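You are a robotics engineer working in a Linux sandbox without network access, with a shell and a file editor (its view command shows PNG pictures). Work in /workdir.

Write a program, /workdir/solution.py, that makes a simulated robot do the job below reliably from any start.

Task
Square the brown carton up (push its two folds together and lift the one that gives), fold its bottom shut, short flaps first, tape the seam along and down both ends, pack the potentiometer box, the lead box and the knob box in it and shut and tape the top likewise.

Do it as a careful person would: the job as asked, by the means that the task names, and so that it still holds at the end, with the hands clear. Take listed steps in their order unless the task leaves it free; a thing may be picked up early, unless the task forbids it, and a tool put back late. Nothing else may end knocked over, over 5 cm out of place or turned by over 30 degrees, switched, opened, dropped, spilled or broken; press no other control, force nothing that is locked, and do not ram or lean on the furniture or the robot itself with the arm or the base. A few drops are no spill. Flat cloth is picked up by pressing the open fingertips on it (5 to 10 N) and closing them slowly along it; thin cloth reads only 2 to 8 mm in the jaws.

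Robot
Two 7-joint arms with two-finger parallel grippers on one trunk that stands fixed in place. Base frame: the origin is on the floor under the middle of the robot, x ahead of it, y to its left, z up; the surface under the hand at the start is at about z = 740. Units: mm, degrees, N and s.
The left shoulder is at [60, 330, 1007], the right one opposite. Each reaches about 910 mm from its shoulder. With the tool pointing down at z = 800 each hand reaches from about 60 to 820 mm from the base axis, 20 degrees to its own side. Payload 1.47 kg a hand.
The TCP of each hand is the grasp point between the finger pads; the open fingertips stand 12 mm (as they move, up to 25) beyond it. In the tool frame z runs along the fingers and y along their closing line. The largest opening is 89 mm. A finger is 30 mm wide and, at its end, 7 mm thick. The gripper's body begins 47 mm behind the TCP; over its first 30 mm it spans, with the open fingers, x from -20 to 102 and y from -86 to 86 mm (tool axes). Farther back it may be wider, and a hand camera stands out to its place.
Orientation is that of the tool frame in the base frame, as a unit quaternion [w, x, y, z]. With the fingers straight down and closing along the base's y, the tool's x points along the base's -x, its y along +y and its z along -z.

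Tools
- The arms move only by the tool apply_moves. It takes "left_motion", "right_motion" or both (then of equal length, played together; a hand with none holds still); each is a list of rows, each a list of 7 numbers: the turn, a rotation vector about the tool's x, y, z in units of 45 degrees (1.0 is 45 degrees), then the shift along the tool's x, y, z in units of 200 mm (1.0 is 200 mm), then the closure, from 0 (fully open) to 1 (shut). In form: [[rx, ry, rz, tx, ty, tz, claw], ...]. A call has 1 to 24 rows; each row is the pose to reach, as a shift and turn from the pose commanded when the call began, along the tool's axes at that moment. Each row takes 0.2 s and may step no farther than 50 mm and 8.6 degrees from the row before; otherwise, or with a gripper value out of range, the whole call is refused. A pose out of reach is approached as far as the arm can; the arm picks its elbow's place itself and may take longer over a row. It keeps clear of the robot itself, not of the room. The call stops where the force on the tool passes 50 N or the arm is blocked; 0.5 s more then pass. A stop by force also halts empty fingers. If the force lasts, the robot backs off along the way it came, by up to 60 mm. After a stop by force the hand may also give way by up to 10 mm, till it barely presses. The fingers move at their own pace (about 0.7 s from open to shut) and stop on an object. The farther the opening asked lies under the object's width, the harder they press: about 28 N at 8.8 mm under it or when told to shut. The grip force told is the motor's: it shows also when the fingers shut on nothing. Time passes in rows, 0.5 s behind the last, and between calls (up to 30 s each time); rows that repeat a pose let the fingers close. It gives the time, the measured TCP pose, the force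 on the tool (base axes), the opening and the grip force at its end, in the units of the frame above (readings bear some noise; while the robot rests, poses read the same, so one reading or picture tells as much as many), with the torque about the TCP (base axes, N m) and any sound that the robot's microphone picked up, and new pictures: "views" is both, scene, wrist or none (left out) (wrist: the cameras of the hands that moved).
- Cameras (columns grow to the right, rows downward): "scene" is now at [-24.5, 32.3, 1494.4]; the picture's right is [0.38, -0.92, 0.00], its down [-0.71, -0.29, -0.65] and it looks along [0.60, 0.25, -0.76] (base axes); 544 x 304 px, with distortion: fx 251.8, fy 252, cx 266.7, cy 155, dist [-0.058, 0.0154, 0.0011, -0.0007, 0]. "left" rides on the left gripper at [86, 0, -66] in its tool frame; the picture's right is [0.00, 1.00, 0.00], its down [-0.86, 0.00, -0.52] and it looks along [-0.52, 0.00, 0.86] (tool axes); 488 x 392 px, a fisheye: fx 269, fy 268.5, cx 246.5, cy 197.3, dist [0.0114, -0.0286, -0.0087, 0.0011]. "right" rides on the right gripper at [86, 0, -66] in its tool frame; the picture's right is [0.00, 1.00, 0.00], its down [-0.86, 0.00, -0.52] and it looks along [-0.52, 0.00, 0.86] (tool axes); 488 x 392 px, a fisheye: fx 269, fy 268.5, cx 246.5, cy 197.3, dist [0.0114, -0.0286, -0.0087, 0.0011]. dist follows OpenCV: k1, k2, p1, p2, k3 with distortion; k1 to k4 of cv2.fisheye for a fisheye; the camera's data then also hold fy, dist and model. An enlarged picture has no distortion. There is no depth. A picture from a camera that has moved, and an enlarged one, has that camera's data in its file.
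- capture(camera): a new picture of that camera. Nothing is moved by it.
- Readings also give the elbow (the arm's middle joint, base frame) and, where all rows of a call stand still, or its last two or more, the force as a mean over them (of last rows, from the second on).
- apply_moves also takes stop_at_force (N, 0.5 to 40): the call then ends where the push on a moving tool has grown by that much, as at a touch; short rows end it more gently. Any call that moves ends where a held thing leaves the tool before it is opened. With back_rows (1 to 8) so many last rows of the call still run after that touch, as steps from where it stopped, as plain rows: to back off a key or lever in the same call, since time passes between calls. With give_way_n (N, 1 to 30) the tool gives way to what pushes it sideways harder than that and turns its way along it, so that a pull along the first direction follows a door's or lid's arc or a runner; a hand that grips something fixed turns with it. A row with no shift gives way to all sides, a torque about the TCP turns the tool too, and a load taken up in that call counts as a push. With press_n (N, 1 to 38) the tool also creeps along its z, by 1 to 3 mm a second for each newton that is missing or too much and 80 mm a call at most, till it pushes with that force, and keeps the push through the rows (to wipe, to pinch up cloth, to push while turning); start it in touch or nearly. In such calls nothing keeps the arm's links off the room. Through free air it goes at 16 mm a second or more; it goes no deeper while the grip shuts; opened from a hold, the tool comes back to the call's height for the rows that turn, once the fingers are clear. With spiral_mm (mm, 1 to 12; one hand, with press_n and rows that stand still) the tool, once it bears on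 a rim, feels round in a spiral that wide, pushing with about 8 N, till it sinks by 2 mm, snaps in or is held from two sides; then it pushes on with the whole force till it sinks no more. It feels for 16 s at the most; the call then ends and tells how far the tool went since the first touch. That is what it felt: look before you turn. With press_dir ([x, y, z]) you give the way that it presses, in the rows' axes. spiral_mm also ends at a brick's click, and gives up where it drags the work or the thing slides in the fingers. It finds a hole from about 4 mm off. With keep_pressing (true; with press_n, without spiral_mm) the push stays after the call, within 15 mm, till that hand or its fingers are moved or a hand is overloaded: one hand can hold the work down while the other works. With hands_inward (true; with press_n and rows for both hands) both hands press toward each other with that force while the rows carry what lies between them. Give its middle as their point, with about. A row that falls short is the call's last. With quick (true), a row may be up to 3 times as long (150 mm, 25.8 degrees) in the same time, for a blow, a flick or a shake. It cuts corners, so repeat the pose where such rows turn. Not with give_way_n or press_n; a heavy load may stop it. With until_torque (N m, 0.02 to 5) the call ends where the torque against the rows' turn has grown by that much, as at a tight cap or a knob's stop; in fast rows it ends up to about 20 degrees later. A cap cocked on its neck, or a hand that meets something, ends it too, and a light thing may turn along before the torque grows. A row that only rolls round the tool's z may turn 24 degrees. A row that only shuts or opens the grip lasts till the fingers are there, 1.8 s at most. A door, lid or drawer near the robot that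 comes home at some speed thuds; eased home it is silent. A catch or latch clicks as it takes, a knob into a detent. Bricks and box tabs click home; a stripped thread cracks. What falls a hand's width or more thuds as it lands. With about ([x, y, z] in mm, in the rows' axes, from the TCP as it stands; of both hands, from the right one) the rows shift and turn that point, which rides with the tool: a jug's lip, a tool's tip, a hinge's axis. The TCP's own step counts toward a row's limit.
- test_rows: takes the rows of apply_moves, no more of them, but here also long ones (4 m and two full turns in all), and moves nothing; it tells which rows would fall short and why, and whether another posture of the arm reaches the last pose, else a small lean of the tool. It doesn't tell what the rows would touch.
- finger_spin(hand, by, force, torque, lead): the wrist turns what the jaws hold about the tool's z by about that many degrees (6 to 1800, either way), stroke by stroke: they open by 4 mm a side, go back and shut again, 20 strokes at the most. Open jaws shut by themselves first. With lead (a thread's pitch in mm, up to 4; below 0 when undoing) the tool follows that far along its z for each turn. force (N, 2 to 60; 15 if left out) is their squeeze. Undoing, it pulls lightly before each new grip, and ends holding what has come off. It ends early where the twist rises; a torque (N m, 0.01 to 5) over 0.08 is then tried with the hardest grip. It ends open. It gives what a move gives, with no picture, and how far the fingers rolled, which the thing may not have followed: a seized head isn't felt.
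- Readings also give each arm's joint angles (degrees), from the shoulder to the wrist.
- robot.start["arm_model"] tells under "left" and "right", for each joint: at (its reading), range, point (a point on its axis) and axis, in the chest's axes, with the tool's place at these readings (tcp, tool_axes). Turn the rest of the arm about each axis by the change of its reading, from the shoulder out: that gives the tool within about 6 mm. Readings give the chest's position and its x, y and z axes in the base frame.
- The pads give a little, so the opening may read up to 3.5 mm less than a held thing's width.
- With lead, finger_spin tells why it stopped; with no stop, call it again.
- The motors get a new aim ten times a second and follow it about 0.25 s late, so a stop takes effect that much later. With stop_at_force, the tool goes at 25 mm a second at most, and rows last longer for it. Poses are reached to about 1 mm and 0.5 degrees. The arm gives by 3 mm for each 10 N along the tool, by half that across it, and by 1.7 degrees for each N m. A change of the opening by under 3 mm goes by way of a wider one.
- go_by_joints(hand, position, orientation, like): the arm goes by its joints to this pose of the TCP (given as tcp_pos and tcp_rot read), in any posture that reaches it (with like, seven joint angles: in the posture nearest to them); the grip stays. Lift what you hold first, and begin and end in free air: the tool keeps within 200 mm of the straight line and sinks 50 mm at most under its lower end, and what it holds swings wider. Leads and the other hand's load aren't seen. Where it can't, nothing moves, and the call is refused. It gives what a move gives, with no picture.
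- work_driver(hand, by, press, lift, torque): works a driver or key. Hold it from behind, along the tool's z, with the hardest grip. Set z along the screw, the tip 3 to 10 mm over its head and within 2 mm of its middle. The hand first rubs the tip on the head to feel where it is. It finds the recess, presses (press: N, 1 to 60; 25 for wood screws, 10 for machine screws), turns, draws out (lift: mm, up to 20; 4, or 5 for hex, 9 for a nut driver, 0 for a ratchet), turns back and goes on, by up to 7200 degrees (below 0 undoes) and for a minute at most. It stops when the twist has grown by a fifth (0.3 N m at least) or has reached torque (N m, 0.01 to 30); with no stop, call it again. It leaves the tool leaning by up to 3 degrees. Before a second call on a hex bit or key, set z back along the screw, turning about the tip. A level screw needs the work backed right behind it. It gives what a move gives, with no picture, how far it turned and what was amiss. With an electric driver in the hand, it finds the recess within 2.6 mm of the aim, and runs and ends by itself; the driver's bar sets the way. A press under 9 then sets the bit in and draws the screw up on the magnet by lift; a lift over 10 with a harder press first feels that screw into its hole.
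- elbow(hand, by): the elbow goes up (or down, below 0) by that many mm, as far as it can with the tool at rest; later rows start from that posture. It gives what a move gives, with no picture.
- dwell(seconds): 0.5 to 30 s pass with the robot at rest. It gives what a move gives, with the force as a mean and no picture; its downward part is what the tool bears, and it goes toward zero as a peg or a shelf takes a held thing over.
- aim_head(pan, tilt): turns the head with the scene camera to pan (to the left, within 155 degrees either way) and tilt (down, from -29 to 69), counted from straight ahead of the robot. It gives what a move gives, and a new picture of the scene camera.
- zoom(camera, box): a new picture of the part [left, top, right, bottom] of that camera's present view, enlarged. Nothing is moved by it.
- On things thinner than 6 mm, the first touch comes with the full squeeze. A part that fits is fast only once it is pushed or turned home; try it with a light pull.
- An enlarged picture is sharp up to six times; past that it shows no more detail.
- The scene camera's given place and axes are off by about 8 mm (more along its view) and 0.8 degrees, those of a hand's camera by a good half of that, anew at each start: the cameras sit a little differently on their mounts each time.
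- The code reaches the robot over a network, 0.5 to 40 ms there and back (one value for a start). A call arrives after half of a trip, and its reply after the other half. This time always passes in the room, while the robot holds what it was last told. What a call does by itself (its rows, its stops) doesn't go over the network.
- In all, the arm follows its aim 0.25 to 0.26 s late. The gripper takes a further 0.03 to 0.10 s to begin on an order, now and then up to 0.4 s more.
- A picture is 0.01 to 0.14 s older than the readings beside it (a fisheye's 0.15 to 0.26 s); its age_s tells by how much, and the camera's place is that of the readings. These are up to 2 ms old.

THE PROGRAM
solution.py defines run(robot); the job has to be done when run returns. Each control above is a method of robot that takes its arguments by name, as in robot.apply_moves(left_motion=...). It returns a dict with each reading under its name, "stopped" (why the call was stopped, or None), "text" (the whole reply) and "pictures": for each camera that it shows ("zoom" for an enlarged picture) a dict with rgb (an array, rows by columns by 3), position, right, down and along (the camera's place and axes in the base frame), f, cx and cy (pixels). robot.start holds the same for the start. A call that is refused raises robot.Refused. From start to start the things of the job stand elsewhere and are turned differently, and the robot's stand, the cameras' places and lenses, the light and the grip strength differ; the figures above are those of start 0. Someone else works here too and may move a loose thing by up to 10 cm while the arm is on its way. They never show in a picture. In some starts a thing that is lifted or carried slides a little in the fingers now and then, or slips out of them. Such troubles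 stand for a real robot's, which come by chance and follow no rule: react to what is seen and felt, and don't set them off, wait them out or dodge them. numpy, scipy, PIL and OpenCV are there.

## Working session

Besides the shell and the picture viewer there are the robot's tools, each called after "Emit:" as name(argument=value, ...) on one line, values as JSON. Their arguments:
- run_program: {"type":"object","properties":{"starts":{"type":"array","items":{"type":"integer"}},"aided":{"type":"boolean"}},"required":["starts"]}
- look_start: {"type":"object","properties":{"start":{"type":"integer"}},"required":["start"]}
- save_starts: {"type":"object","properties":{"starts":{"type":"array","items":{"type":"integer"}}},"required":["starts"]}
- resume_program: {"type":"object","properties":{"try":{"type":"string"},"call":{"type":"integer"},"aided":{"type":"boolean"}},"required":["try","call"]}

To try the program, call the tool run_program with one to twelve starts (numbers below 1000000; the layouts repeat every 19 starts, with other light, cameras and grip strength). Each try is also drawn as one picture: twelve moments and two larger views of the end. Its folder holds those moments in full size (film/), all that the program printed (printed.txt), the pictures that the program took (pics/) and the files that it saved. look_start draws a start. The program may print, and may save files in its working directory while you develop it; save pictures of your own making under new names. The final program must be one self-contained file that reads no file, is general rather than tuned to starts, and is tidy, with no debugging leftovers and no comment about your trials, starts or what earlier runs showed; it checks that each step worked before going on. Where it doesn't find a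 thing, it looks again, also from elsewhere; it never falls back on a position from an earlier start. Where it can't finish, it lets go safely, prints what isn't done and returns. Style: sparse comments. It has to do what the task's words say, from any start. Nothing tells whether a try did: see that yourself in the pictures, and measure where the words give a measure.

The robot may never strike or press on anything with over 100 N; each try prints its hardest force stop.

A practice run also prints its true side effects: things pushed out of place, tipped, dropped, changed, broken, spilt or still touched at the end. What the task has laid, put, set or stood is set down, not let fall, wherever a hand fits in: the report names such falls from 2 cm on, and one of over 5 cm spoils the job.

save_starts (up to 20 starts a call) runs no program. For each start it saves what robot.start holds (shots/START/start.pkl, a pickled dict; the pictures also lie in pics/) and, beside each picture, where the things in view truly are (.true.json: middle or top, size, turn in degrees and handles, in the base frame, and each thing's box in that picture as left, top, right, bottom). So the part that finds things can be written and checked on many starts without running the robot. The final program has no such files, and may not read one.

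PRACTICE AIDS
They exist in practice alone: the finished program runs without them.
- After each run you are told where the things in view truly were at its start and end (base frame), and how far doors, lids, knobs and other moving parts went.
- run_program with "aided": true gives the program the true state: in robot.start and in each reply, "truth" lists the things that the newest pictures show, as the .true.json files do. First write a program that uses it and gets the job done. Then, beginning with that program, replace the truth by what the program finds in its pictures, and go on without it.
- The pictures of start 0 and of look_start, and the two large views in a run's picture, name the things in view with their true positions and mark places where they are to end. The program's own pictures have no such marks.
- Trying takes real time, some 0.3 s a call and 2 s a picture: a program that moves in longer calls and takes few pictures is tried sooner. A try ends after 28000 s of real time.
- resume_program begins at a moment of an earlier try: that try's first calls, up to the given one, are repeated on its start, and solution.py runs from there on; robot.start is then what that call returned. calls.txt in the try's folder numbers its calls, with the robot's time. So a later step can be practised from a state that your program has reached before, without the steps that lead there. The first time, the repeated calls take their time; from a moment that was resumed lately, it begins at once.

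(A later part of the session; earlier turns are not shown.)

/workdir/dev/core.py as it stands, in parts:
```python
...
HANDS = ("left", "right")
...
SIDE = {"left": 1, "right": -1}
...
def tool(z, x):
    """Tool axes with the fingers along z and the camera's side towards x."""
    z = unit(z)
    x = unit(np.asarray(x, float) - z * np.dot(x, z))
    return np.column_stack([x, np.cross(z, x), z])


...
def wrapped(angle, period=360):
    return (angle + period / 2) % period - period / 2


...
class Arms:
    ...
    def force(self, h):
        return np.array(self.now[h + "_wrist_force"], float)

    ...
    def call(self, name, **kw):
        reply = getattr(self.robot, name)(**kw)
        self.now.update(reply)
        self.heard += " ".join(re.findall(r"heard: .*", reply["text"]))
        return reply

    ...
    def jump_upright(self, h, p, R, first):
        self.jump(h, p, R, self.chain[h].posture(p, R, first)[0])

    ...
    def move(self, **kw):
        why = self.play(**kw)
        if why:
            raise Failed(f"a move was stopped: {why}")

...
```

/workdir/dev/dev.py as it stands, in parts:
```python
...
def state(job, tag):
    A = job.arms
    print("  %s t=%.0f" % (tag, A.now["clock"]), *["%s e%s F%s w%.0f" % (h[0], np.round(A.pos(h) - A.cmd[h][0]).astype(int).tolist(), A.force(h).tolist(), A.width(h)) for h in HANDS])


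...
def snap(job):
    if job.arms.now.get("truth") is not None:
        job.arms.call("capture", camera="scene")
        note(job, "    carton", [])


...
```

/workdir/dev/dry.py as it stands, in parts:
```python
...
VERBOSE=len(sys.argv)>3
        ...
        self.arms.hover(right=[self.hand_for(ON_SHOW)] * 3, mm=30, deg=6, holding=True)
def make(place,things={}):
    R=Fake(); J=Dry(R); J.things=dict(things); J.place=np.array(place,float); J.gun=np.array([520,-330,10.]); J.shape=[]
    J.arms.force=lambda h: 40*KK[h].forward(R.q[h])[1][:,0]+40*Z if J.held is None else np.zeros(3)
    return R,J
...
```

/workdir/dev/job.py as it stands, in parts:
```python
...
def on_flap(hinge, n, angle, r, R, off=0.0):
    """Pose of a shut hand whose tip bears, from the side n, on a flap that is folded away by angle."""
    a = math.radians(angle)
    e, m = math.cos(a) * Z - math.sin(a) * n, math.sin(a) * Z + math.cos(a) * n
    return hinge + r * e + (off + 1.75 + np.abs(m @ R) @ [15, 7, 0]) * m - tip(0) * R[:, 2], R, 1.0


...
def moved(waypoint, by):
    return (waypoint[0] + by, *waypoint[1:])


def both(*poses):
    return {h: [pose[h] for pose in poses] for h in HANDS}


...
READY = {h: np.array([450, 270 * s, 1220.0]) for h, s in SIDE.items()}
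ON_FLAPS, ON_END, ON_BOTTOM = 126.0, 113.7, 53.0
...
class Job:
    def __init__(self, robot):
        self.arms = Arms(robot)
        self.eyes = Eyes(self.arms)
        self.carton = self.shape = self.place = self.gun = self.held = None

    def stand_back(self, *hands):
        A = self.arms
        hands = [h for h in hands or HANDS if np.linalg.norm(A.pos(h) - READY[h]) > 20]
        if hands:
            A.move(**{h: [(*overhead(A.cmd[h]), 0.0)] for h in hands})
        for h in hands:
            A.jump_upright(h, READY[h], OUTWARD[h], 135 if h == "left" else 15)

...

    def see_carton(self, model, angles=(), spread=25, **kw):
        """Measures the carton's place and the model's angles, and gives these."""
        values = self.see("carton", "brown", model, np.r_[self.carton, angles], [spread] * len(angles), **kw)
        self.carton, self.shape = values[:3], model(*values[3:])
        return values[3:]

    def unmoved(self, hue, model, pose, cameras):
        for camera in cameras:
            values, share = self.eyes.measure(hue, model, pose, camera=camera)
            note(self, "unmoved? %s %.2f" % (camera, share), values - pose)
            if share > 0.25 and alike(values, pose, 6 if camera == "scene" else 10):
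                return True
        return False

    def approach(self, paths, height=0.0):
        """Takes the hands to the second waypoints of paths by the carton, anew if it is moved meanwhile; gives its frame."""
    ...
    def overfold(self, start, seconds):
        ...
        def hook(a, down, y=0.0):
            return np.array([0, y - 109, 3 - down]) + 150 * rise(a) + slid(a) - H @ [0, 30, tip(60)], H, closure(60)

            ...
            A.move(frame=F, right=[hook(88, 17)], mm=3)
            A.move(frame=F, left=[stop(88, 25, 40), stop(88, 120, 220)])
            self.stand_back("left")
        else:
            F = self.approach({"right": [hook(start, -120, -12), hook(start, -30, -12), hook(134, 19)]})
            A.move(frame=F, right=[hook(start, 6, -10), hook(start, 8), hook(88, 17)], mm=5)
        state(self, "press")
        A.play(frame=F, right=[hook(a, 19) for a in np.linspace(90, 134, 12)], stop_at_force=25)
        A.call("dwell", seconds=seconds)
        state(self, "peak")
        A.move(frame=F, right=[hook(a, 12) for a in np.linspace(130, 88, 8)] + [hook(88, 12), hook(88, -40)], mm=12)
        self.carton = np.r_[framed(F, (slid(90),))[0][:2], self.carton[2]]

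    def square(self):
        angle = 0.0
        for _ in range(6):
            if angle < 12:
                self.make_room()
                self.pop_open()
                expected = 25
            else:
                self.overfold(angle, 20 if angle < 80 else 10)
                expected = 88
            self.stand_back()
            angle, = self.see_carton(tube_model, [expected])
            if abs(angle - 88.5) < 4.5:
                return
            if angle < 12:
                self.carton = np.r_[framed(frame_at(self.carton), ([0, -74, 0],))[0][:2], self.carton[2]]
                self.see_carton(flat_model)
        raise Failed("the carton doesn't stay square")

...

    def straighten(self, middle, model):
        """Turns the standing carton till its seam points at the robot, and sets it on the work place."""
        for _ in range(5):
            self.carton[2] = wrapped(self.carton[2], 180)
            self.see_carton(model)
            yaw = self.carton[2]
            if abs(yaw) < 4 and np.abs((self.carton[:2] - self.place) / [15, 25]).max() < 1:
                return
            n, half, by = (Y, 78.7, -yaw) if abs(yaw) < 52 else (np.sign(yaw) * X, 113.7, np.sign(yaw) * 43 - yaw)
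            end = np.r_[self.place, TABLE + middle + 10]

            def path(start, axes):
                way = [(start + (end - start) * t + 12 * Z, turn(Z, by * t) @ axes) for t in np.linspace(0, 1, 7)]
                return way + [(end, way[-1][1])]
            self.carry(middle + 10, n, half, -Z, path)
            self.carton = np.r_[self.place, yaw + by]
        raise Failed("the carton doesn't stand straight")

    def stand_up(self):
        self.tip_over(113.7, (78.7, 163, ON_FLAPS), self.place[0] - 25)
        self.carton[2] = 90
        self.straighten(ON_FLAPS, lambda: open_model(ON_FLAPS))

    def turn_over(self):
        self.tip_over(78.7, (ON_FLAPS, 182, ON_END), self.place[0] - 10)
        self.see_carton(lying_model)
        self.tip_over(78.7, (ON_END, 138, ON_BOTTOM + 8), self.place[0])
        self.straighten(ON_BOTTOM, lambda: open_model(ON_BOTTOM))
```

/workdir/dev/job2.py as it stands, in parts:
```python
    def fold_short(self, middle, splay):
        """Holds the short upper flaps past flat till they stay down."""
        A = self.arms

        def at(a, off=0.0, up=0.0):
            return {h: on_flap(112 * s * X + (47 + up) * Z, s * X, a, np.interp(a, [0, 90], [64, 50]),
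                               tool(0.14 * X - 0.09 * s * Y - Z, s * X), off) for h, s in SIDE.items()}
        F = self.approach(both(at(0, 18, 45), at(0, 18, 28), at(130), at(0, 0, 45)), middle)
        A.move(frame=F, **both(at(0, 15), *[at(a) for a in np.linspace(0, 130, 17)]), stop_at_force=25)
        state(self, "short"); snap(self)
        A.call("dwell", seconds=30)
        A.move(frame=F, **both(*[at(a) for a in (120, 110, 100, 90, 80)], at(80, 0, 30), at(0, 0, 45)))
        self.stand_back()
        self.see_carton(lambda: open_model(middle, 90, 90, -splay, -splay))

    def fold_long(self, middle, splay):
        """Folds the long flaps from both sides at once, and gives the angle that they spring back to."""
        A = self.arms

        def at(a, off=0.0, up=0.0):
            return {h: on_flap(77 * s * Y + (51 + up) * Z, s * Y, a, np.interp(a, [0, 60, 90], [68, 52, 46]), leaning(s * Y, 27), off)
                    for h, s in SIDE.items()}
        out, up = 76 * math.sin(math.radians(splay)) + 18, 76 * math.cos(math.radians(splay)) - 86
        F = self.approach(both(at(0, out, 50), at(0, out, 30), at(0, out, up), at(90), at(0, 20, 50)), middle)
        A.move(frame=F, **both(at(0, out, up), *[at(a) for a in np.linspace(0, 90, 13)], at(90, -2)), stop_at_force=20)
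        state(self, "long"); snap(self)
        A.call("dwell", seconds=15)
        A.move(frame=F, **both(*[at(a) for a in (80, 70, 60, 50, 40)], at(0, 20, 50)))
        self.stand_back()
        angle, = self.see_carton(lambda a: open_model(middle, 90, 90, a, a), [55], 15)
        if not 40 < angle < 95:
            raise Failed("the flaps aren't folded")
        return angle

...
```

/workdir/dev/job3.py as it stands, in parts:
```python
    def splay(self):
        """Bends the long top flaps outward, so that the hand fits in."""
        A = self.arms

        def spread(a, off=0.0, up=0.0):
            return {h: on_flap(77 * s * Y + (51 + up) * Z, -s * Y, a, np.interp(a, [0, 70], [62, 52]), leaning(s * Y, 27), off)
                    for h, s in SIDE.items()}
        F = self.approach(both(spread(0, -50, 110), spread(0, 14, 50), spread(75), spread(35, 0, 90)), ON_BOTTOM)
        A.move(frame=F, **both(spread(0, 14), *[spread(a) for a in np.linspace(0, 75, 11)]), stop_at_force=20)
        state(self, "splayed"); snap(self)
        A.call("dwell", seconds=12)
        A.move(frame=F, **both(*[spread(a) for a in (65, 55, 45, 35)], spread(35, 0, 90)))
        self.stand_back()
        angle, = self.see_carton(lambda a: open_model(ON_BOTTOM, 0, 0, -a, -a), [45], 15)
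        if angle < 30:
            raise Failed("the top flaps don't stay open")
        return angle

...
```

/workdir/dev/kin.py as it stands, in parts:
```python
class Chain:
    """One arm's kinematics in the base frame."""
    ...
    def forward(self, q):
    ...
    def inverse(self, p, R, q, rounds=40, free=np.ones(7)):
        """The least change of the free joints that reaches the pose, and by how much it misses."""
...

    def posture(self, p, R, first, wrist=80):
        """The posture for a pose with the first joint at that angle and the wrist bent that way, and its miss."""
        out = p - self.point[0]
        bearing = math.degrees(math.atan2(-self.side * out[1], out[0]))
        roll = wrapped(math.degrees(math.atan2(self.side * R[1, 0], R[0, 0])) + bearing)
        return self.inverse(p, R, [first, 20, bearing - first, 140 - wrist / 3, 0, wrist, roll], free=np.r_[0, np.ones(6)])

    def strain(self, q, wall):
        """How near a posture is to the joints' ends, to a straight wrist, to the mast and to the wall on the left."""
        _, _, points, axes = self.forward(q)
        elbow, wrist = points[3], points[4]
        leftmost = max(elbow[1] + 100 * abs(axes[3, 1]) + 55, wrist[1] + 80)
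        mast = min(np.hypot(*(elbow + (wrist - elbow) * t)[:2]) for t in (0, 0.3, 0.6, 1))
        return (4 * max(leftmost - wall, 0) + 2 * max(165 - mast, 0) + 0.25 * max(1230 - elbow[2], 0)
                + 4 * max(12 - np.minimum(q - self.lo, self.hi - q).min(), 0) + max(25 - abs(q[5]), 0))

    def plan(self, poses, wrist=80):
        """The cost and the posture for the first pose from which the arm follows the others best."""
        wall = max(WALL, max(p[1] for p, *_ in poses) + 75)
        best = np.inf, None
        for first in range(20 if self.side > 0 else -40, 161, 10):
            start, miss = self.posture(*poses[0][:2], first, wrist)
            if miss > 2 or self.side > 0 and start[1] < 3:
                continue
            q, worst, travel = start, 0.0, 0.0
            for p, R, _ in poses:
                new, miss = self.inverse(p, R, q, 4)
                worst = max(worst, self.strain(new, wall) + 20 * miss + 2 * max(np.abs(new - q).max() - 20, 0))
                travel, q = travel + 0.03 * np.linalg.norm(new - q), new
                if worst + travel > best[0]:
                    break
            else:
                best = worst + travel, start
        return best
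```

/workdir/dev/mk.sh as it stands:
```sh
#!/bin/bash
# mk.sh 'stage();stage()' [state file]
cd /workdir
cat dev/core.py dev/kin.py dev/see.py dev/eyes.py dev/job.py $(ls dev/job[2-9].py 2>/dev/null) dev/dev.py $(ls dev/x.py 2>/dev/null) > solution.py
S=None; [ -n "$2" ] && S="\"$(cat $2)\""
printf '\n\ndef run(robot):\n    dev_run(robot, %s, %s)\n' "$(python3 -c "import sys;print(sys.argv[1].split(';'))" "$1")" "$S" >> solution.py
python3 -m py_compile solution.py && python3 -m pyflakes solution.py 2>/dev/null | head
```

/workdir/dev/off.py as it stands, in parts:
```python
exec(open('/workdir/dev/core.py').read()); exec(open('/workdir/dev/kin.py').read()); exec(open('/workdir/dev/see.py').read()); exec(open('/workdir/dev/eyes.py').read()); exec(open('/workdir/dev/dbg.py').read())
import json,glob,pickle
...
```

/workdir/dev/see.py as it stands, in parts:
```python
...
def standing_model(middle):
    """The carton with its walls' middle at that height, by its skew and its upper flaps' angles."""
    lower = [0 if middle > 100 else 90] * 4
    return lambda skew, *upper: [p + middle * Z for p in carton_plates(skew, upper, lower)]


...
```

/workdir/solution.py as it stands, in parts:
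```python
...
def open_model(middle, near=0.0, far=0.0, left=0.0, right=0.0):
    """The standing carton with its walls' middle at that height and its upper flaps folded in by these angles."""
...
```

```bash
cd /workdir; python3 - <<'EOF'
s=open('dev/job.py').read()
s=s.replace('''    def unmoved(self, hue''','''    def see_standing(self, middle, flaps=(0, 0, 0, 0), spread=5):
        """Measures the standing carton, and gives its upper flaps' angles."""
        self.skew, *flaps = self.see_carton(standing_model(middle), [self.skew, *flaps], np.r_[3, np.ones(4) * spread])
        return np.array(flaps)

    def unmoved(self, hue''')
s=s.replace('''    def see_carton(self, model, angles=(), spread=25, **kw):''','''    def see_carton(self, model, angles=(), spread=(), **kw):''')
s=s.replace('''np.r_[self.carton, angles], [spread] * len(angles), **kw)''','''np.r_[self.carton, angles], spread, **kw)''')
s=s.replace('self.see_carton(tube_model, [expected])','self.see_carton(tube_model, [expected], [25])')
s=s.replace('''        self.carton = self.shape = self.place = self.gun = self.held = None
''','''        self.carton = self.shape = self.place = self.gun = self.held = None
        self.skew = 0.0
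''')
s=s.replace('def straighten(self, middle, model):','def straighten(self, middle):').replace('            self.see_carton(model)\n','            self.see_standing(middle)\n')
s=s.replace('self.straighten(ON_FLAPS, lambda: open_model(ON_FLAPS))','self.straighten(ON_FLAPS)').replace('self.straighten(ON_BOTTOM, lambda: open_model(ON_BOTTOM))','self.straighten(ON_BOTTOM)')
s=s.replace('''        for h in hands:
            A.jump_upright(h, READY''','''        for h in hands[::-1]:
            A.jump_upright(h, READY''')
s=s.replace('''for a in np.linspace(130, 88, 8)] + [hook(88, 12), hook(88, -40)]''','''for a in np.linspace(130, 91, 8)] + [hook(91, 12), hook(91, -40)]''')
s=s.replace('abs(angle - 88.5) < 4.5','abs(angle - 90.5) < 4')
open('dev/job.py','w').write(s)
s=open('dev/job2.py').read()
s=s.replace('self.see_carton(lambda: open_model(middle, 90, 90, -splay, -splay))','self.see_standing(middle, (90, 90, -splay, -splay))')
s=s.replace('''        angle, = self.see_carton(lambda a: open_model(middle, 90, 90, a, a), [55], 15)
''','''        angle = self.see_standing(middle, (90, 90, 60, 60), (1, 1, 15, 15))[2:].min()
''')
open('dev/job2.py','w').write(s)
s=open('dev/job3.py').read()
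s=s.replace('''        angle, = self.see_carton(lambda a: open_model(ON_BOTTOM, 0, 0, -a, -a), [45], 15)
''','''        angle = -self.see_standing(ON_BOTTOM, (0, 0, -45, -45), (5, 5, 15, 15))[2:].max()
''')
open('dev/job3.py','w').write(s)
s=open('dev/dry.py').read()
s=s.replace("def make(place","""_plan=Chain.plan
def plan2(self,poses,wrist=80):
    c,q=_plan(self,poses,wrist)
    if VERBOSE and c>70:
        import traceback
        print('   cost %.0f'%c,'lr'[self.side<0],q,[f.name for f in traceback.extract_stack() if f.filename=='<string>'][-6:-2])
        if len(sys.argv)>4:
          for first in range(20 if self.side>0 else -40,161,20):
            s,m=self.posture(*poses[0][:2],first,wrist); q=s; out=[]
            for p,R,_ in poses:
                q,m=self.inverse(p,R,q,4); _,_,P,ax=self.forward(q)
                out.append([max(P[3,1]+100*abs(ax[3,1])+55,P[4,1]+80),-min(np.hypot(*(P[3]+(P[4]-P[3])*t)[:2]) for t in (0,.3,.6,1)),-P[3,2],-np.minimum(q-self.lo,self.hi-q).min(),-abs(q[5]),m])
            print('        ',s,'wall,mast,elbow z,lim,j6,miss',np.abs(np.max(out,0)),q)
    return c,q
Chain.plan=plan2
def make(place""")
open('dev/dry.py','w').write(s)
EOF
cd dev; python3 dry.py 3 '[(500,20)]' v v 2>&1 | cut -c1-200 | sed -n '1,200p' | grep -v "^      {" | awk '/^stand/{p=1} p' | head -75
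```

```text
stand        wall 464 lim 113 119 miss   1 gap 158 mast 154 low 1031 sink  911 step 29   77s 33 calls 
short        wall 438 lim 338 740 miss   0 gap -26 mast 224 low 1145 sink 1080 step 11   50s 9 calls 
long         wall 465 lim 118 758 miss   1 gap  40 mast 291 low 1163 sink 1080 step  9   35s 9 calls 
   cost 166 l [ 140.   63. -118.  124.   47.   60.    8.] ['tape', 'approach']
         [ 20. -19.  26. 127. -22.  48.  58.] wall,mast,elbow z,lim,j6,miss [ 526.  238. 1192.   29.   30.    0.] [35. 30. -8. 58.  4. 92. 29.]
         [ 40. -17.   9. 126. -30.  51.  64.] wall,mast,elbow z,lim,j6,miss [ 563.  254. 1185.   30.   33.    0.] [ 47.  32. -27.  58.  14.  93.  24.]
         [ 60. -17.  -9. 126. -37.  54.  69.] wall,mast,elbow z,lim,j6,miss [ 597.  266. 1171.   31.   35.    0.] [ 57.  36. -47.  57.  25.  96.  19.]
         [ 80. -19. -26. 125. -44.  57.  73.] wall,mast,elbow z,lim,j6,miss [ 625.  278. 1146.    1.   38.   67.] [ 174.  -44. -111.   56.  -42.  101.   49.]
         [100. -23. -42. 124. -51.  63.  78.] wall,mast,elbow z,lim,j6,miss [ 641.  286. 1137.    1.   42.   46.] [ 174.  -46. -108.   56.  -44.  102.   50.]
         [120. -34. -54. 122. -62.  74.  84.] wall,mast,elbow z,lim,j6,miss [ 643.  291. 1118.    1.   56.   26.] [174. -50. -99.  55. -52. 106.  53.]
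         [ 140.   63. -118.  124.   47.   60.    8.] wall,mast,elbow z,lim,j6,miss [ 373.   98. 1140.   25.   44.    0.] [ 61.  40. -59.  56.  34.  98.  15.]
         [ 160.   37. -123.  127.   13.   46.   33.] wall,mast,elbow z,lim,j6,miss [ 483.  168. 1150.    1.   24.   83.] [ 174.  -44. -112.   56.  -41.  101.   49.]
tape         wall 639 lim 101 405 miss  36 gap  43 mast 169 low  876 sink  893 step 21  116s 51 calls 
turn         wall 558 lim 113 129 miss   1 gap 158 mast 154 low  970 sink 1080 step 27   53s 22 calls 
   cost 98 l [ 160.    7. -151.  110.   31.   75.   91.] ['splay', 'approach']
         [ 20.  -6.  -9. 110.  27.  72.  94.] wall,mast,elbow z,lim,j6,miss [ 484.  326. 1296.   52.   48.    0.] [ 25.   1.  -0.  97.   0.  82. 115.]
         [ 40.  -7. -27. 110.  24.  71.  96.] wall,mast,elbow z,lim,j6,miss [ 495.  324. 1296.   52.   49.    0.] [ 44.   1. -20.  97.   0.  82. 114.]
         [ 60.  -9. -45. 111.  21.  70.  99.] wall,mast,elbow z,lim,j6,miss [ 509.  321. 1295.   52.   50.    0.] [ 63.   2. -39.  97.   1.  82. 114.]
         [ 80. -15. -61. 111.  13.  68. 105.] wall,mast,elbow z,lim,j6,miss [ 538.  294. 1291.   53.   52.    0.] [ 84.   2. -61.  97.   2.  82. 113.]
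         [100. -35. -70. 111. -10.  67. 122.] wall,mast,elbow z,lim,j6,miss [ 611.  374. 1242.   50.   41.    0.] [125. -12. -92.  97. -12.  83. 124.]
         [ 120.   15. -117.  109.   41.   80.   84.] wall,mast,elbow z,lim,j6,miss [ 526.  271. 1290.   50.   42.    0.] [ 84.   2. -61.  97.   2.  82. 113.]
         [ 140.    9. -133.  109.   35.   76.   88.] wall,mast,elbow z,lim,j6,miss [ 489.  303. 1295.   31.   45.    0.] [ 142.   -3. -116.   97.   -2.   82.  117.]
         [ 160.    7. -151.  110.   31.   75.   91.] wall,mast,elbow z,lim,j6,miss [ 478.  319. 1296.   10.   46.    0.] [ 165.   -2. -140.   97.   -1.   82.  115.]
splay        wall 479 lim 111 453 miss   0 gap  74 mast 291 low 1116 sink 1080 step  9   31s 9 calls 
short        wall 438 lim 338 740 miss   0 gap -15 mast 239 low 1072 sink 1080 step 11   51s 9 calls 
   cost 109 l [ 160.    8. -158.  110.   31.   78.   85.] ['fold_long', 'approach']
         [ 20.  -8. -15. 111.  26.  76.  89.] wall,mast,elbow z,lim,j6,miss [ 494.  322. 1286.   52.   41.    0.] [ 28.  -0.  -5.  99.  -0.  82. 113.]
         [ 40.  -9. -33. 111.  23.  74.  91.] wall,mast,elbow z,lim,j6,miss [ 508.  304. 1285.   52.   43.    0.] [ 48.  -0. -25.  99.  -0.  82. 113.]
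         [ 60. -13. -50. 111.  18.  73.  95.] wall,mast,elbow z,lim,j6,miss [ 530.  278. 1281.   52.   47.    0.] [ 69.  -0. -46.  99.  -0.  82. 113.]
         [ 80. -22. -64. 112.   6.  70. 104.] wall,mast,elbow z,lim,j6,miss [ 573.  329. 1269.   35.   32.    0.] [ 85.  -0. -61.  99.  -0.  82. 113.]
         [100. -49. -68. 111. -23.  74. 127.] wall,mast,elbow z,lim,j6,miss [ 659.  429. 1185.   37.   39.    0.] [122. -27. -81.  97. -27.  88. 134.]
         [ 120.   14. -124.  109.   39.   83.   79.] wall,mast,elbow z,lim,j6,miss [ 511.  252. 1275.   31.   33.    0.] [107.  17. -96.  98.  17.  84. 100.]
         [ 140.   10. -140.  110.   34.   80.   83.] wall,mast,elbow z,lim,j6,miss [ 485.  306. 1282.   19.   35.    0.] [ 145.    0. -123.   99.    0.   82.  113.]
         [ 160.    8. -158.  110.   31.   78.   85.] wall,mast,elbow z,lim,j6,miss [ 481.  322. 1285.    2.   37.    0.] [ 168.    0. -145.   99.    0.   82.  113.]
long         wall 477 lim 102 454 miss   1 gap  40 mast 291 low 1092 sink 1080 step  9   36s 9 calls 
   cost 190 l [ 140.   63. -118.  124.   47.   60.    8.] ['tape', 'approach']
         [ 20. -19.  26. 127. -22.  48.  58.] wall,mast,elbow z,lim,j6,miss [ 510.  238. 1173.   20.   23.    0.] [ 37.  30. -10.  58.   5.  92.  28.]
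         [ 40. -17.   9. 126. -30.  51.  64.] wall,mast,elbow z,lim,j6,miss [ 544.  254. 1165.   22.   27.    0.] [ 47.  32. -28.  58.  15.  93.  24.]
         [ 60. -17.  -9. 126. -37.  54.  69.] wall,mast,elbow z,lim,j6,miss [ 579.  263. 1150.   23.   27.    0.] [ 56.  36. -46.  57.  25.  96.  19.]
         [ 80. -19. -26. 125. -44.  57.  73.] wall,mast,elbow z,lim,j6,miss [ 613.  274. 1127.    1.   27.   47.] [ 174.  -43. -113.   57.  -40.  100.   49.]
         [100. -23. -42. 124. -51.  63.  78.] wall,mast,elbow z,lim,j6,miss [ 640.  276. 1119.    1.   26.   36.] [ 174.  -44. -110.   56.  -42.  101.   50.]
         [120. -34. -54. 122. -62.  74.  84.] wall,mast,elbow z,lim,j6,miss [ 651.  297. 1102.    1.   42.   24.] [ 174.  -48. -103.   55.  -48.  104.   52.]
         [ 140.   63. -118.  124.   47.   60.    8.] wall,mast,elbow z,lim,j6,miss [ 325.   87. 1129.   23.   35.    0.] [ 62.  42. -63.  56.  37.  99.  14.]
         [ 160.   37. -123.  127.   13.   46.   33.] wall,mast,elbow z,lim,j6,miss [ 491.  163. 1131.    1.   12.   66.] [ 174.  -43. -114.   57.  -39.  100.   49.]
tape         wall 643 lim 101 403 miss   1 gap  43 mast 175 low  876 sink  893 step 21  116s 51 calls 
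```

```bash
cd /workdir; python3 - <<'EOF'
s=open('dev/kin.py').read()
i=s.index('    def posture');j=s.index('    def strain')
s=s[:i]+'''    def posture(self, p, R, first, wrist=80, second=None):
        """The posture for a pose with the first joint (or else the second) at that angle and the wrist bent that way, and its miss."""
        out = p - self.point[0]
        bearing = math.degrees(math.atan2(-self.side * out[1], out[0]))
        roll = wrapped(math.degrees(math.atan2(self.side * R[1, 0], R[0, 0])) + bearing)
        seed = [first, second or 20, bearing - first, 140 - wrist / 3, 0, wrist, roll]
        return self.inverse(p, R, seed, free=np.arange(7) != (1 if second else 0))

'''+s[j:]
s=s.replace('''        for first in range(20 if self.side > 0 else -40, 161, 10):
            start, miss = self.posture(*poses[0][:2], first, wrist)
''','''        for first, second in [(a, None) for a in range(20 if self.side > 0 else -40, 161, 10)] + [(120, a) for a in range(15, 66, 5)]:
            start, miss = self.posture(*poses[0][:2], first, wrist, second)
''')
s=s.replace('''0.25 * max(1230 - elbow[2], 0)
''','''0.25 * max(1230 - elbow[2], 0) + 0.3 * max(230 - self.side * elbow[1], 0)
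''')
open('dev/kin.py','w').write(s)
s=open('dev/job2.py').read()
s=s.replace('tool(0.14 * X - 0.09 * s * Y - Z, s * X)','tool((0.22 - 0.1 * s) * X - 0.12 * s * Y - Z, s * X)')
open('dev/job2.py','w').write(s)
EOF
cd dev; python3 dry.py 3 '[(500,20)]' v 2>&1 | cut -c1-230
```

```text
place (500, 20)
      {'wall': 472} jump from [-45. -20.  63.  93.  18.  95. 109.] [] l [ 420.   90. 1150.] [ 135.   20. -117.   93.   18.   95.  109.]
begin        wall 472 lim 705 736 miss   0 gap 200 mast 243 low 1249 sink 1003 step  0   13s 5 calls 
pop          wall 438 lim 338 742 miss   1 gap 182 mast 177 low 1009 sink 1080 step 24   29s 12 calls 
overfold     wall 447 lim 338 443 miss   0 gap 173 mast 181 low 1015 sink 1080 step 21   53s 14 calls 
stand        wall 464 lim 113 119 miss   1 gap 158 mast 154 low 1031 sink  911 step 29   77s 33 calls 
      {'gap': 2} rows ['fold_short', 'stand_back'] l [ 580.   23. 1080.] [31. 29. -1. 59.  1. 92. 31.] r [ 380.   17. 1080.] [ 146.  -30.  -78.   98.  -29.   89. -108.]
short        wall 438 lim 338 129 miss   1 gap   2 mast 246 low 1140 sink 1078 step 11   51s 9 calls 
long         wall 438 lim 338 758 miss   1 gap  40 mast 217 low 1163 sink 1080 step  8   35s 9 calls 
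   cost 179 l [ 142.   60. -117.  125.   44.   58.   10.] ['tape', 'approach']
      {'mast': 111} jump from [ 135.   13. -137.   84.    9.  106.   90.] ['tape', 'approach'] l [ 429.   20. 1080.] [ 142.   60. -117.  125.   44.   58.   10.]
      {'mast': 108} rows ['tape', 'approach'] l [ 429.   20. 1004.] [ 143.   61. -109.  133.   51.   49.    9.]
      {'mast': 103} rows ['tape'] l [427.  20. 942.] [142.  61. -99. 137.  58.  40.   9.]
tape         wall 438 lim 122 405 miss   1 gap  43 mast 103 low  876 sink  893 step 26  116s 51 calls 
      {'step': 31} rows ['carry', 'approach'] l [483. 145. 864.] [122.  18. -97. 147. 112.  26.  10.] r [ 483. -105.  863.] [ 130.  -15. -108.  156.   -4.  -21.  103.]
turn         wall 438 lim 432 112 miss   1 gap 158 mast 180 low  965 sink 1063 step 31   53s 22 calls 
splay        wall 438 lim 338 453 miss   0 gap  74 mast 219 low 1116 sink 1080 step 13   31s 9 calls 
      {'gap': -5} rows ['fold_short', 'stand_back'] l [ 580.   23. 1080.] [ 39.  30. -14.  59.   7.  92.  28.] r [ 380.   17. 1080.] [ 145.  -29.  -78.   98.  -29.   89. -108.]
short        wall 438 lim 338 123 miss   1 gap  -5 mast 243 low 1070 sink 1080 step 12   51s 9 calls 
long         wall 438 lim 338 454 miss   0 gap  40 mast 190 low 1092 sink 1080 step  9   36s 9 calls 
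   cost 171 l [ 145.   55. -117.  125.   39.   54.   14.] ['tape', 'approach']
      {'mast': 125} jump from [ 135.   13. -137.   84.    9.  106.   90.] ['tape', 'approach'] l [ 429.   20. 1080.] [ 145.   55. -117.  125.   39.   54.   14.]
      {'mast': 114} rows ['tape', 'approach'] l [429.  20. 931.] [143.  54. -97. 139.  52.  33.  13.]
      {'mast': 104} rows ['tape'] l [427.  20. 869.] [137.  52. -84. 141.  60.  23.  11.]
tape         wall 438 lim 118 403 miss   1 gap  43 mast 104 low  876 sink  893 step 28  116s 51 calls 
```

```bash
cd /workdir; python3 - <<'EOF'
s=open('dev/job2.py').read()
s=s.replace('''        A.move(frame=F, **both(*[at(a) for a in (120, 110, 100, 90, 80)], at(80, 0, 30), at(0, 0, 45)))
''','''        clear = {h: moved(w, 60 * SIDE[h] * Y + 20 * Z) for h, w in at(0, 0, 45).items()}
        A.move(frame=F, **both(*[at(a) for a in (120, 110, 100, 90, 80)], at(80, 0, 30), at(0, 0, 45), clear))
''')
s=s.replace('def fold_long(self, middle, splay):','def fold_long(self, middle, splay, seconds=15):').replace('A.call("dwell", seconds=15)','A.call("dwell", seconds=seconds)')
open('dev/job2.py','w').write(s)
EOF
cat > dev/x.py <<'EOF'


def wait(job, n):
    for _ in range(n):
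        job.arms.call("dwell", seconds=10); snap(job)
EOF
dev/mk.sh 'see_standing(ON_FLAPS);fold_short(ON_FLAPS,0);wait(job,1);fold_long(ON_FLAPS,0,30);wait(job,2)' runs/044_start3/state_end.txt
```

```text
(no output)
```

Emit:
resume_program(try="044_start3", call=130, aided=true)

```text
start 3: the program ran to its end; ended at 268 s after 30 calls; force stops 0; side effects: carton back bottom is still touched; carton front bottom is still touched; picture: runs/045_start3/film.png
truly, at the start (base frame, mm): brown carton middle [418.0, 37.0, 742.0], turned -90.0 degrees; potentiometer box middle [280.0, 212.0, 760.0], turned 80.0 degrees; brown carton inside top [373.0, 37.0, 818.0], turned -90.0 degrees; lead box middle [473.0, 255.0, 760.0], turned 47.0 degrees; knob box middle [639.0, 287.0, 760.0], turned -114.0 degrees; brown carton left top flap middle [503.0, 73.0, 748.0], turned to 0.0 degrees (shut 90.0, open 0.0); brown carton front top flap middle [507.0, 37.0, 742.0], turned to 0.0 degrees (shut 90.0, open 0.0); brown carton left wall middle [418.0, 73.0, 748.0], turned to 2.0 degrees (shut 90.0, open 0.0); brown carton back top flap middle [507.0, -113.0, 751.0], turned to 0.0 degrees (shut 90.0, open 0.0); brown carton back wall middle [418.0, -112.0, 751.0], turned to 178.0 degrees (shut 90.0, open 0.0); brown carton left bottom flap middle [333.0, 73.0, 748.0], turned to 0.0 degrees (shut 90.0, open 0.0); brown carton front bottom flap middle [329.0, 37.0, 742.0], turned to 0.0 degrees (shut 90.0, open 0.0); brown carton back bottom flap middle [329.0, -112.0, 751.0], turned to 0.0 degrees (shut 90.0, open 0.0); carton leaflet middle [797.0, -38.0, 873.0], turned -90.0 degrees; red tape gun middle [447.0, -374.0, 769.0], turned 10.0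 degrees
truly, at the end (base frame, mm): brown carton middle [492.0, -69.0, 866.0], turned -1.0 degrees; potentiometer box middle [278.0, 224.0, 760.0], turned 82.0 degrees; brown carton inside top [494.0, 7.0, 911.0], turned -1.0 degrees; lead box middle [473.0, 258.0, 760.0], turned 46.0 degrees; knob box middle [639.0, 287.0, 760.0], turned -114.0 degrees; brown carton front bottom flap middle [493.0, -64.0, 955.0], turned to 7.7 degrees (shut 90.0, open 0.0); brown carton back bottom flap middle [497.0, 78.0, 955.0], turned to 8.8 degrees (shut 90.0, open 0.0); brown carton left bottom flap middle [419.0, 9.0, 925.0], turned to 72.7 degrees (shut 90.0, open 0.0); brown carton back wall middle [497.0, 84.0, 866.0], turned to 90.4 degrees (shut 90.0, open 0.0); brown carton right bottom flap middle [569.0, 6.0, 921.0], turned to 78.3 degrees (shut 90.0, open 0.0); brown carton left wall middle [383.0, 10.0, 866.0], turned to 89.6 degrees (shut 90.0, open 0.0); brown carton right wall middle [607.0, 5.0, 866.0], turned to 89.6 degrees (shut 90.0, open 0.0); brown carton front top flap middle [492.0, -70.0, 778.0], turned to -0.2 degrees (shut 90.0, open 0.0); brown carton back top flap middle [497.0, 83.0, 778.0], turned to 1.4 degrees (shut 90.0, open 0.0); brown carton left top flap middle [383.0, 10.0, 782.0], turned to -0.0 degrees (shut 90.0, open 0.0); brown carton right top flap middle [607.0, 4.0, 782.0], turned to -0.0 degrees (shut 90.0, open 0.0)
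truly, parts that move: brown carton left top flap turns from 90 (shut) to 0 (open) degrees: 0 at the start, 0 to 0 on the way, -0 at the end; brown carton front top flap turns from 90 (shut) to 0 (open) degrees: 0 at the start, -0.4 to 1.1 on the way, -0.2 at the end; brown carton left wall turns from 90 (shut) to 0 (open) degrees: 2 at the start, 2 to 135 on the way, 89.6 at the end; brown carton back top flap turns from 90 (shut) to 0 (open) degrees: 0 at the start, 0 to 1.4 on the way, 1.4 at the end; brown carton back wall turns from 90 (shut) to 0 (open) degrees: 178 at the start, 45 to 178 on the way, 90.4 at the end; brown carton left bottom flap turns from 90 (shut) to 0 (open) degrees: 0 at the start, -0.2 to 121 on the way, 72.7 at the end; brown carton front bottom flap turns from 90 (shut) to 0 (open) degrees: 0 at the start, 0 to 7.7 on the way, 7.7 at the end; brown carton back bottom flap turns from 90 (shut) to 0 (open) degrees: 0 at the start, 0 to 8.8 on the way, 8.8 at the end
== see_standingON_FLAPS: call 130 t=188
carton [498.1, 3.7, -0.1, -3.2, -0.9, 3.4, 0.7, 1.9] true [497.5   4.5 866. ] front [493. -72.] yaw 0.0 bw=93 fbf=0 lbf=-0 lw=87 [0.83]
== fold_shortON_FLAPS0: call 131 t=188
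unmoved? scene 0.36 [0.4, 0.3, -0.0] [0.36]
  short t=205 l e[1, -2, 4] F[-1.3, -0.5, 5.7] w0 r e[2, 0, 2] F[1.1, 2.5, 3.2] w0
    carton [] true [493.   5. 866.] front [491. -72.] yaw 0.0 bw=91 fbf=0 ftf=1 lbf=120 lw=89 rbf=128 rw=89 [0.36]
carton [489.2, 3.5, -0.2, -2.2, 90.0, 90.0, -1.0, 1.6] true [492.5   5.  866. ] front [490. -72.] yaw 0.0 bw=92 fbf=0 lbf=73 lw=88 rbf=78 [0.86]
== waitjob1: call 152 t=248
    carton [] true [492.5   5.  866. ] front [490. -72.] yaw 0.0 bw=92 fbf=0 lbf=73 lw=88 rbf=78 [0.86]
== fold_longON_FLAPS030: call 154 t=259
unmoved? scene 0.44 [4.3, 0.6, 0.1] [0.44]
FAILED ['File "solution.py", line 1236, in dev_run', 'File "<string>", line 1, in <module>', 'File "solution.py", line 964, in fold_long', 'File "solution.py", line 167, in move'] <run_path>.Failed: a move was stopped: stopped in row 6 (left hand): the force on the tool changed by as much as was asked; the commanded pose now lies on the row's line, as far along as the tool got
  failed t=268 l e[0, 0, 0] F[0.3, 1.7, 4.3] w0 r e[0, 0, 0] F[-0.4, -2.1, 0.6] w0
[ 116.1   19.7 -106.1  117.6   49.1   70.3   81.8] [ 30.2  -3.9 -10.  119.8  29.1  57.3  96.5]
```

```bash
cd /workdir; cat > dev/x.py <<'EOF'


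def creep(job):
    A = job.arms
    def at(a, off=0.0, up=0.0):
        return {h: on_flap(112 * s * X + (47 + up) * Z, s * X, a, np.interp(a, [0, 90], [64, 55]),
                           tool((0.22 - 0.1 * s) * X - 0.12 * s * Y - Z, s * X), off) for h, s in SIDE.items()}
    job.carton = np.array([492.5, 5, 0])
    F = job.approach(both(at(60, 0, 90), at(60, 0, 20), at(130), at(0, 0, 45)), ON_FLAPS)
    def out():
        A.move(frame=F, **both(*[at(a) for a in (120, 110, 100, 90, 80, 70)], at(70)))
        snap(job)
    A.move(frame=F, **both(*[at(a) for a in np.linspace(60, 125, 9)]))
    for a in (130, 136, 142, 148):
        A.move(frame=F, **both(at(a), at(a), at(a)))
        state(job, "at %d" % a); snap(job)
        if max(np.linalg.norm(A.force(h)) for h in HANDS) > 14: break
    top = a
    A.move(frame=F, **both(at(130)))
    out()
    for secs in (30, 30):
        A.move(frame=F, **both(*[at(a) for a in np.linspace(70, 138, 9)], at(138), at(138)))
        state(job, "down"); snap(job)
        A.call("dwell", seconds=secs)
        state(job, "dwelt")
        out()
EOF
dev/mk.sh 'creep(job)' runs/045_start3/state_waitjob1.txt; sed -n 1,200p dev/old/job_v2.py | grep -n "def " ; ls dev/old
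```

```text
3:def rise(angle):
8:def side_grip(point, n, d, width=60, lean=26):
14:def wrapped(angle, period=360):
24:    def __init__(self, robot):
29:    def stand_back(self, *hands):
33:    def see(self, what, hue, model, guess, spread=(), **kw):
40:    def survey(self):
66:    def make_room(self):
75:            def over(pose, height):
89:    def pop_open(self):
94:        def left(y, z, lean=4):
98:        def right(point):
119:    def unmoved(self, hue, model, pose, camera="scene"):
124:    def overfold(self, start, slide):
129:        def moved(a):
132:        def hook(a, down, y=0.0):
135:        def stop(a, off=0.0, up=0.0):
155:    def square(self):
176:    def carry(self, centre, n, half, d, path):
180:        def grips(gap, at=centre, Q=np.eye(3)):
183:        def both(*poses):
186:        def squeeze(Q=np.eye(3)):
core.py
dbg.py
e1.py
e2.py
e_flaps.py
exp_square.py
job.py
job_v2.py
kin.py
mont.py
off.py
plan.py
see.py
```

Emit:
resume_program(try="045_start3", call=152, aided=true)

```text
start 3: the program ran to its end; ended at 338 s after 26 calls; force stops 0; side effects: none; picture: runs/046_start3/film.png
truly, at the start (base frame, mm): brown carton middle [418.0, 37.0, 742.0], turned -90.0 degrees; potentiometer box middle [280.0, 212.0, 760.0], turned 80.0 degrees; brown carton inside top [373.0, 37.0, 818.0], turned -90.0 degrees; lead box middle [473.0, 255.0, 760.0], turned 47.0 degrees; knob box middle [639.0, 287.0, 760.0], turned -114.0 degrees; brown carton left top flap middle [503.0, 73.0, 748.0], turned to 0.0 degrees (shut 90.0, open 0.0); brown carton front top flap middle [507.0, 37.0, 742.0], turned to 0.0 degrees (shut 90.0, open 0.0); brown carton left wall middle [418.0, 73.0, 748.0], turned to 2.0 degrees (shut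 90.0, open 0.0); brown carton back top flap middle [507.0, -113.0, 751.0], turned to 0.0 degrees (shut 90.0, open 0.0); brown carton back wall middle [418.0, -112.0, 751.0], turned to 178.0 degrees (shut 90.0, open 0.0); brown carton left bottom flap middle [333.0, 73.0, 748.0], turned to 0.0 degrees (shut 90.0, open 0.0); brown carton front bottom flap middle [329.0, 37.0, 742.0], turned to 0.0 degrees (shut 90.0, open 0.0); brown carton back bottom flap middle [329.0, -112.0, 751.0], turned to 0.0 degrees (shut 90.0, open 0.0); carton leaflet middle [797.0, -38.0, 873.0], turned -90.0 degrees; red tape gun middle [447.0, -374.0, 769.0], turned 10.0 degrees
truly, at the end (base frame, mm): brown carton middle [490.0, -71.0, 866.0], turned 0.0 degrees; potentiometer box middle [278.0, 224.0, 760.0], turned 82.0 degrees; brown carton inside top [489.0, 5.0, 911.0], turned 0.0 degrees; lead box middle [473.0, 258.0, 760.0], turned 46.0 degrees; knob box middle [639.0, 287.0, 760.0], turned -114.0 degrees; brown carton left bottom flap middle [419.0, 4.0, 918.0], turned to 82.5 degrees (shut 90.0, open 0.0); brown carton right bottom flap middle [567.0, 7.0, 918.0], turned to 83.5 degrees (shut 90.0, open 0.0); brown carton back bottom flap middle [496.0, 82.0, 955.0], turned to 0.0 degrees (shut 90.0, open 0.0); brown carton front bottom flap middle [490.0, -71.0, 955.0], turned to 0.1 degrees (shut 90.0, open 0.0); brown carton left wall middle [381.0, 5.0, 866.0], turned to 87.4 degrees (shut 90.0, open 0.0); brown carton right wall middle [605.0, 6.0, 866.0], turned to 87.4 degrees (shut 90.0, open 0.0); brown carton back wall middle [496.0, 82.0, 866.0], turned to 92.6 degrees (shut 90.0, open 0.0); brown carton left top flap middle [381.0, 5.0, 782.0], turned to -0.0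 degrees (shut 90.0, open 0.0); brown carton right top flap middle [604.0, 5.0, 782.0], turned to -0.0 degrees (shut 90.0, open 0.0); brown carton front top flap middle [490.0, -71.0, 778.0], turned to 0.8 degrees (shut 90.0, open 0.0); brown carton back top flap middle [496.0, 82.0, 778.0], turned to 0.3 degrees (shut 90.0, open 0.0)
truly, parts that move: brown carton left top flap turns from 90 (shut) to 0 (open) degrees: 0 at the start, 0 to 0 on the way, -0 at the end; brown carton front top flap turns from 90 (shut) to 0 (open) degrees: 0 at the start, -0.4 to 1.3 on the way, 0.8 at the end; brown carton left wall turns from 90 (shut) to 0 (open) degrees: 2 at the start, 2 to 88.6 on the way, 87.4 at the end; brown carton back top flap turns from 90 (shut) to 0 (open) degrees: 0 at the start, -0.2 to 1.3 on the way, 0.3 at the end; brown carton back wall turns from 90 (shut) to 0 (open) degrees: 178 at the start, 91.4 to 178 on the way, 92.6 at the end; brown carton left bottom flap turns from 90 (shut) to 0 (open) degrees: 0 at the start, -0.1 to 145.6 on the way, 82.5 at the end; brown carton front bottom flap turns from 90 (shut) to 0 (open) degrees: 0 at the start, 0 to 0.1 on the way, 0.1 at the end; brown carton back bottom flap turns from 90 (shut) to 0 (open) degrees: 0 at the start, 0 to 0 on the way, 0 at the end
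== creepjob: call 152 t=249
unmoved? scene 0.25 [1.4, -0.8, 0.0] [0.25]
  at 130 t=262 l e[1, -2, 0] F[-0.5, 0.5, 2.7] w0 r e[1, 0, 1] F[0.6, 1.6, 2.8] w0
    carton [] true [492.5   4.5 866. ] front [490. -72.] yaw 0.0 btf=-0 bw=92 fbf=0 ftf=1 lbf=127 lw=88 rbf=128 rw=88 [0.25]
  at 136 t=263 l e[1, -2, 1] F[-1.4, -0.5, 4.1] w0 r e[1, 1, 1] F[1.7, -0.7, 3.7] w0
    carton [] true [492.5   4.5 866. ] front [490. -72.] yaw 0.0 btf=-0 bw=92 fbf=0 ftf=1 lbf=133 lw=88 rbf=134 rw=88 [0.25]
  at 142 t=264 l e[0, -2, 1] F[-0.7, -0.6, 2.7] w0 r e[1, 0, 1] F[1.7, 0.4, 3.0] w0
    carton [] true [492.5   4.5 866. ] front [490. -72.] yaw 0.0 btf=-0 bw=92 fbf=0 ftf=1 lbf=140 lw=88 rbf=140 rw=88 [0.25]
  at 148 t=265 l e[-1, -2, 1] F[-1.1, -1.0, 2.2] w0 r e[2, 0, 1] F[0.9, 0.9, 2.3] w0
    carton [] true [492.5   4.5 866. ] front [490. -72.] yaw 0.0 btf=-0 bw=92 fbf=0 ftf=1 lbf=146 lw=88 rbf=145 rw=88 [0.25]
    carton [] true [492.5   4.5 866. ] front [490. -72.] yaw 0.0 btf=-0 bw=92 fbf=0 ftf=1 lbf=82 lw=88 rbf=84 rw=88 [0.25]
  down t=270 l e[0, -3, -1] F[-1.9, -1.6, 1.9] w0 r e[1, 0, -1] F[3.0, 0.5, 1.5] w0
    carton [] true [493.   5. 866.] front [490. -72.] yaw 0.0 btf=0 bw=92 fbf=0 ftf=1 lbf=138 lw=88 rbf=137 rw=88 [0.25]
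  dwelt t=301 l e[1, -2, -1] F[-2.6, -0.5, 1.8] w0 r e[0, 0, -1] F[1.5, 0.3, 1.7] w0
    carton [] true [493.   5. 866.] front [490. -72.] yaw 0.0 btf=0 bw=93 fbf=0 ftf=1 lbf=82 lw=87 rbf=84 rw=87 [0.25]
  down t=306 l e[0, -2, 0] F[-1.5, -0.8, 1.8] w0 r e[0, -1, 0] F[1.2, 0.6, 3.1] w0
    carton [] true [493.   5. 866.] front [490. -72.] yaw 0.0 btf=0 bw=93 fbf=0 ftf=1 lbf=138 lw=87 rbf=135 rw=87 [0.25]
  dwelt t=336 l e[0, -2, 0] F[-0.8, 0.3, 1.6] w0 r e[0, -1, 0] F[1.0, 0.3, 2.1] w0
    carton [] true [493.    5.5 866. ] front [490. -71.] yaw 0.0 btf=0 bw=93 fbf=0 ftf=1 lbf=82 lw=87 rbf=84 rw=87 [0.25]
== end: call 178 t=338
```

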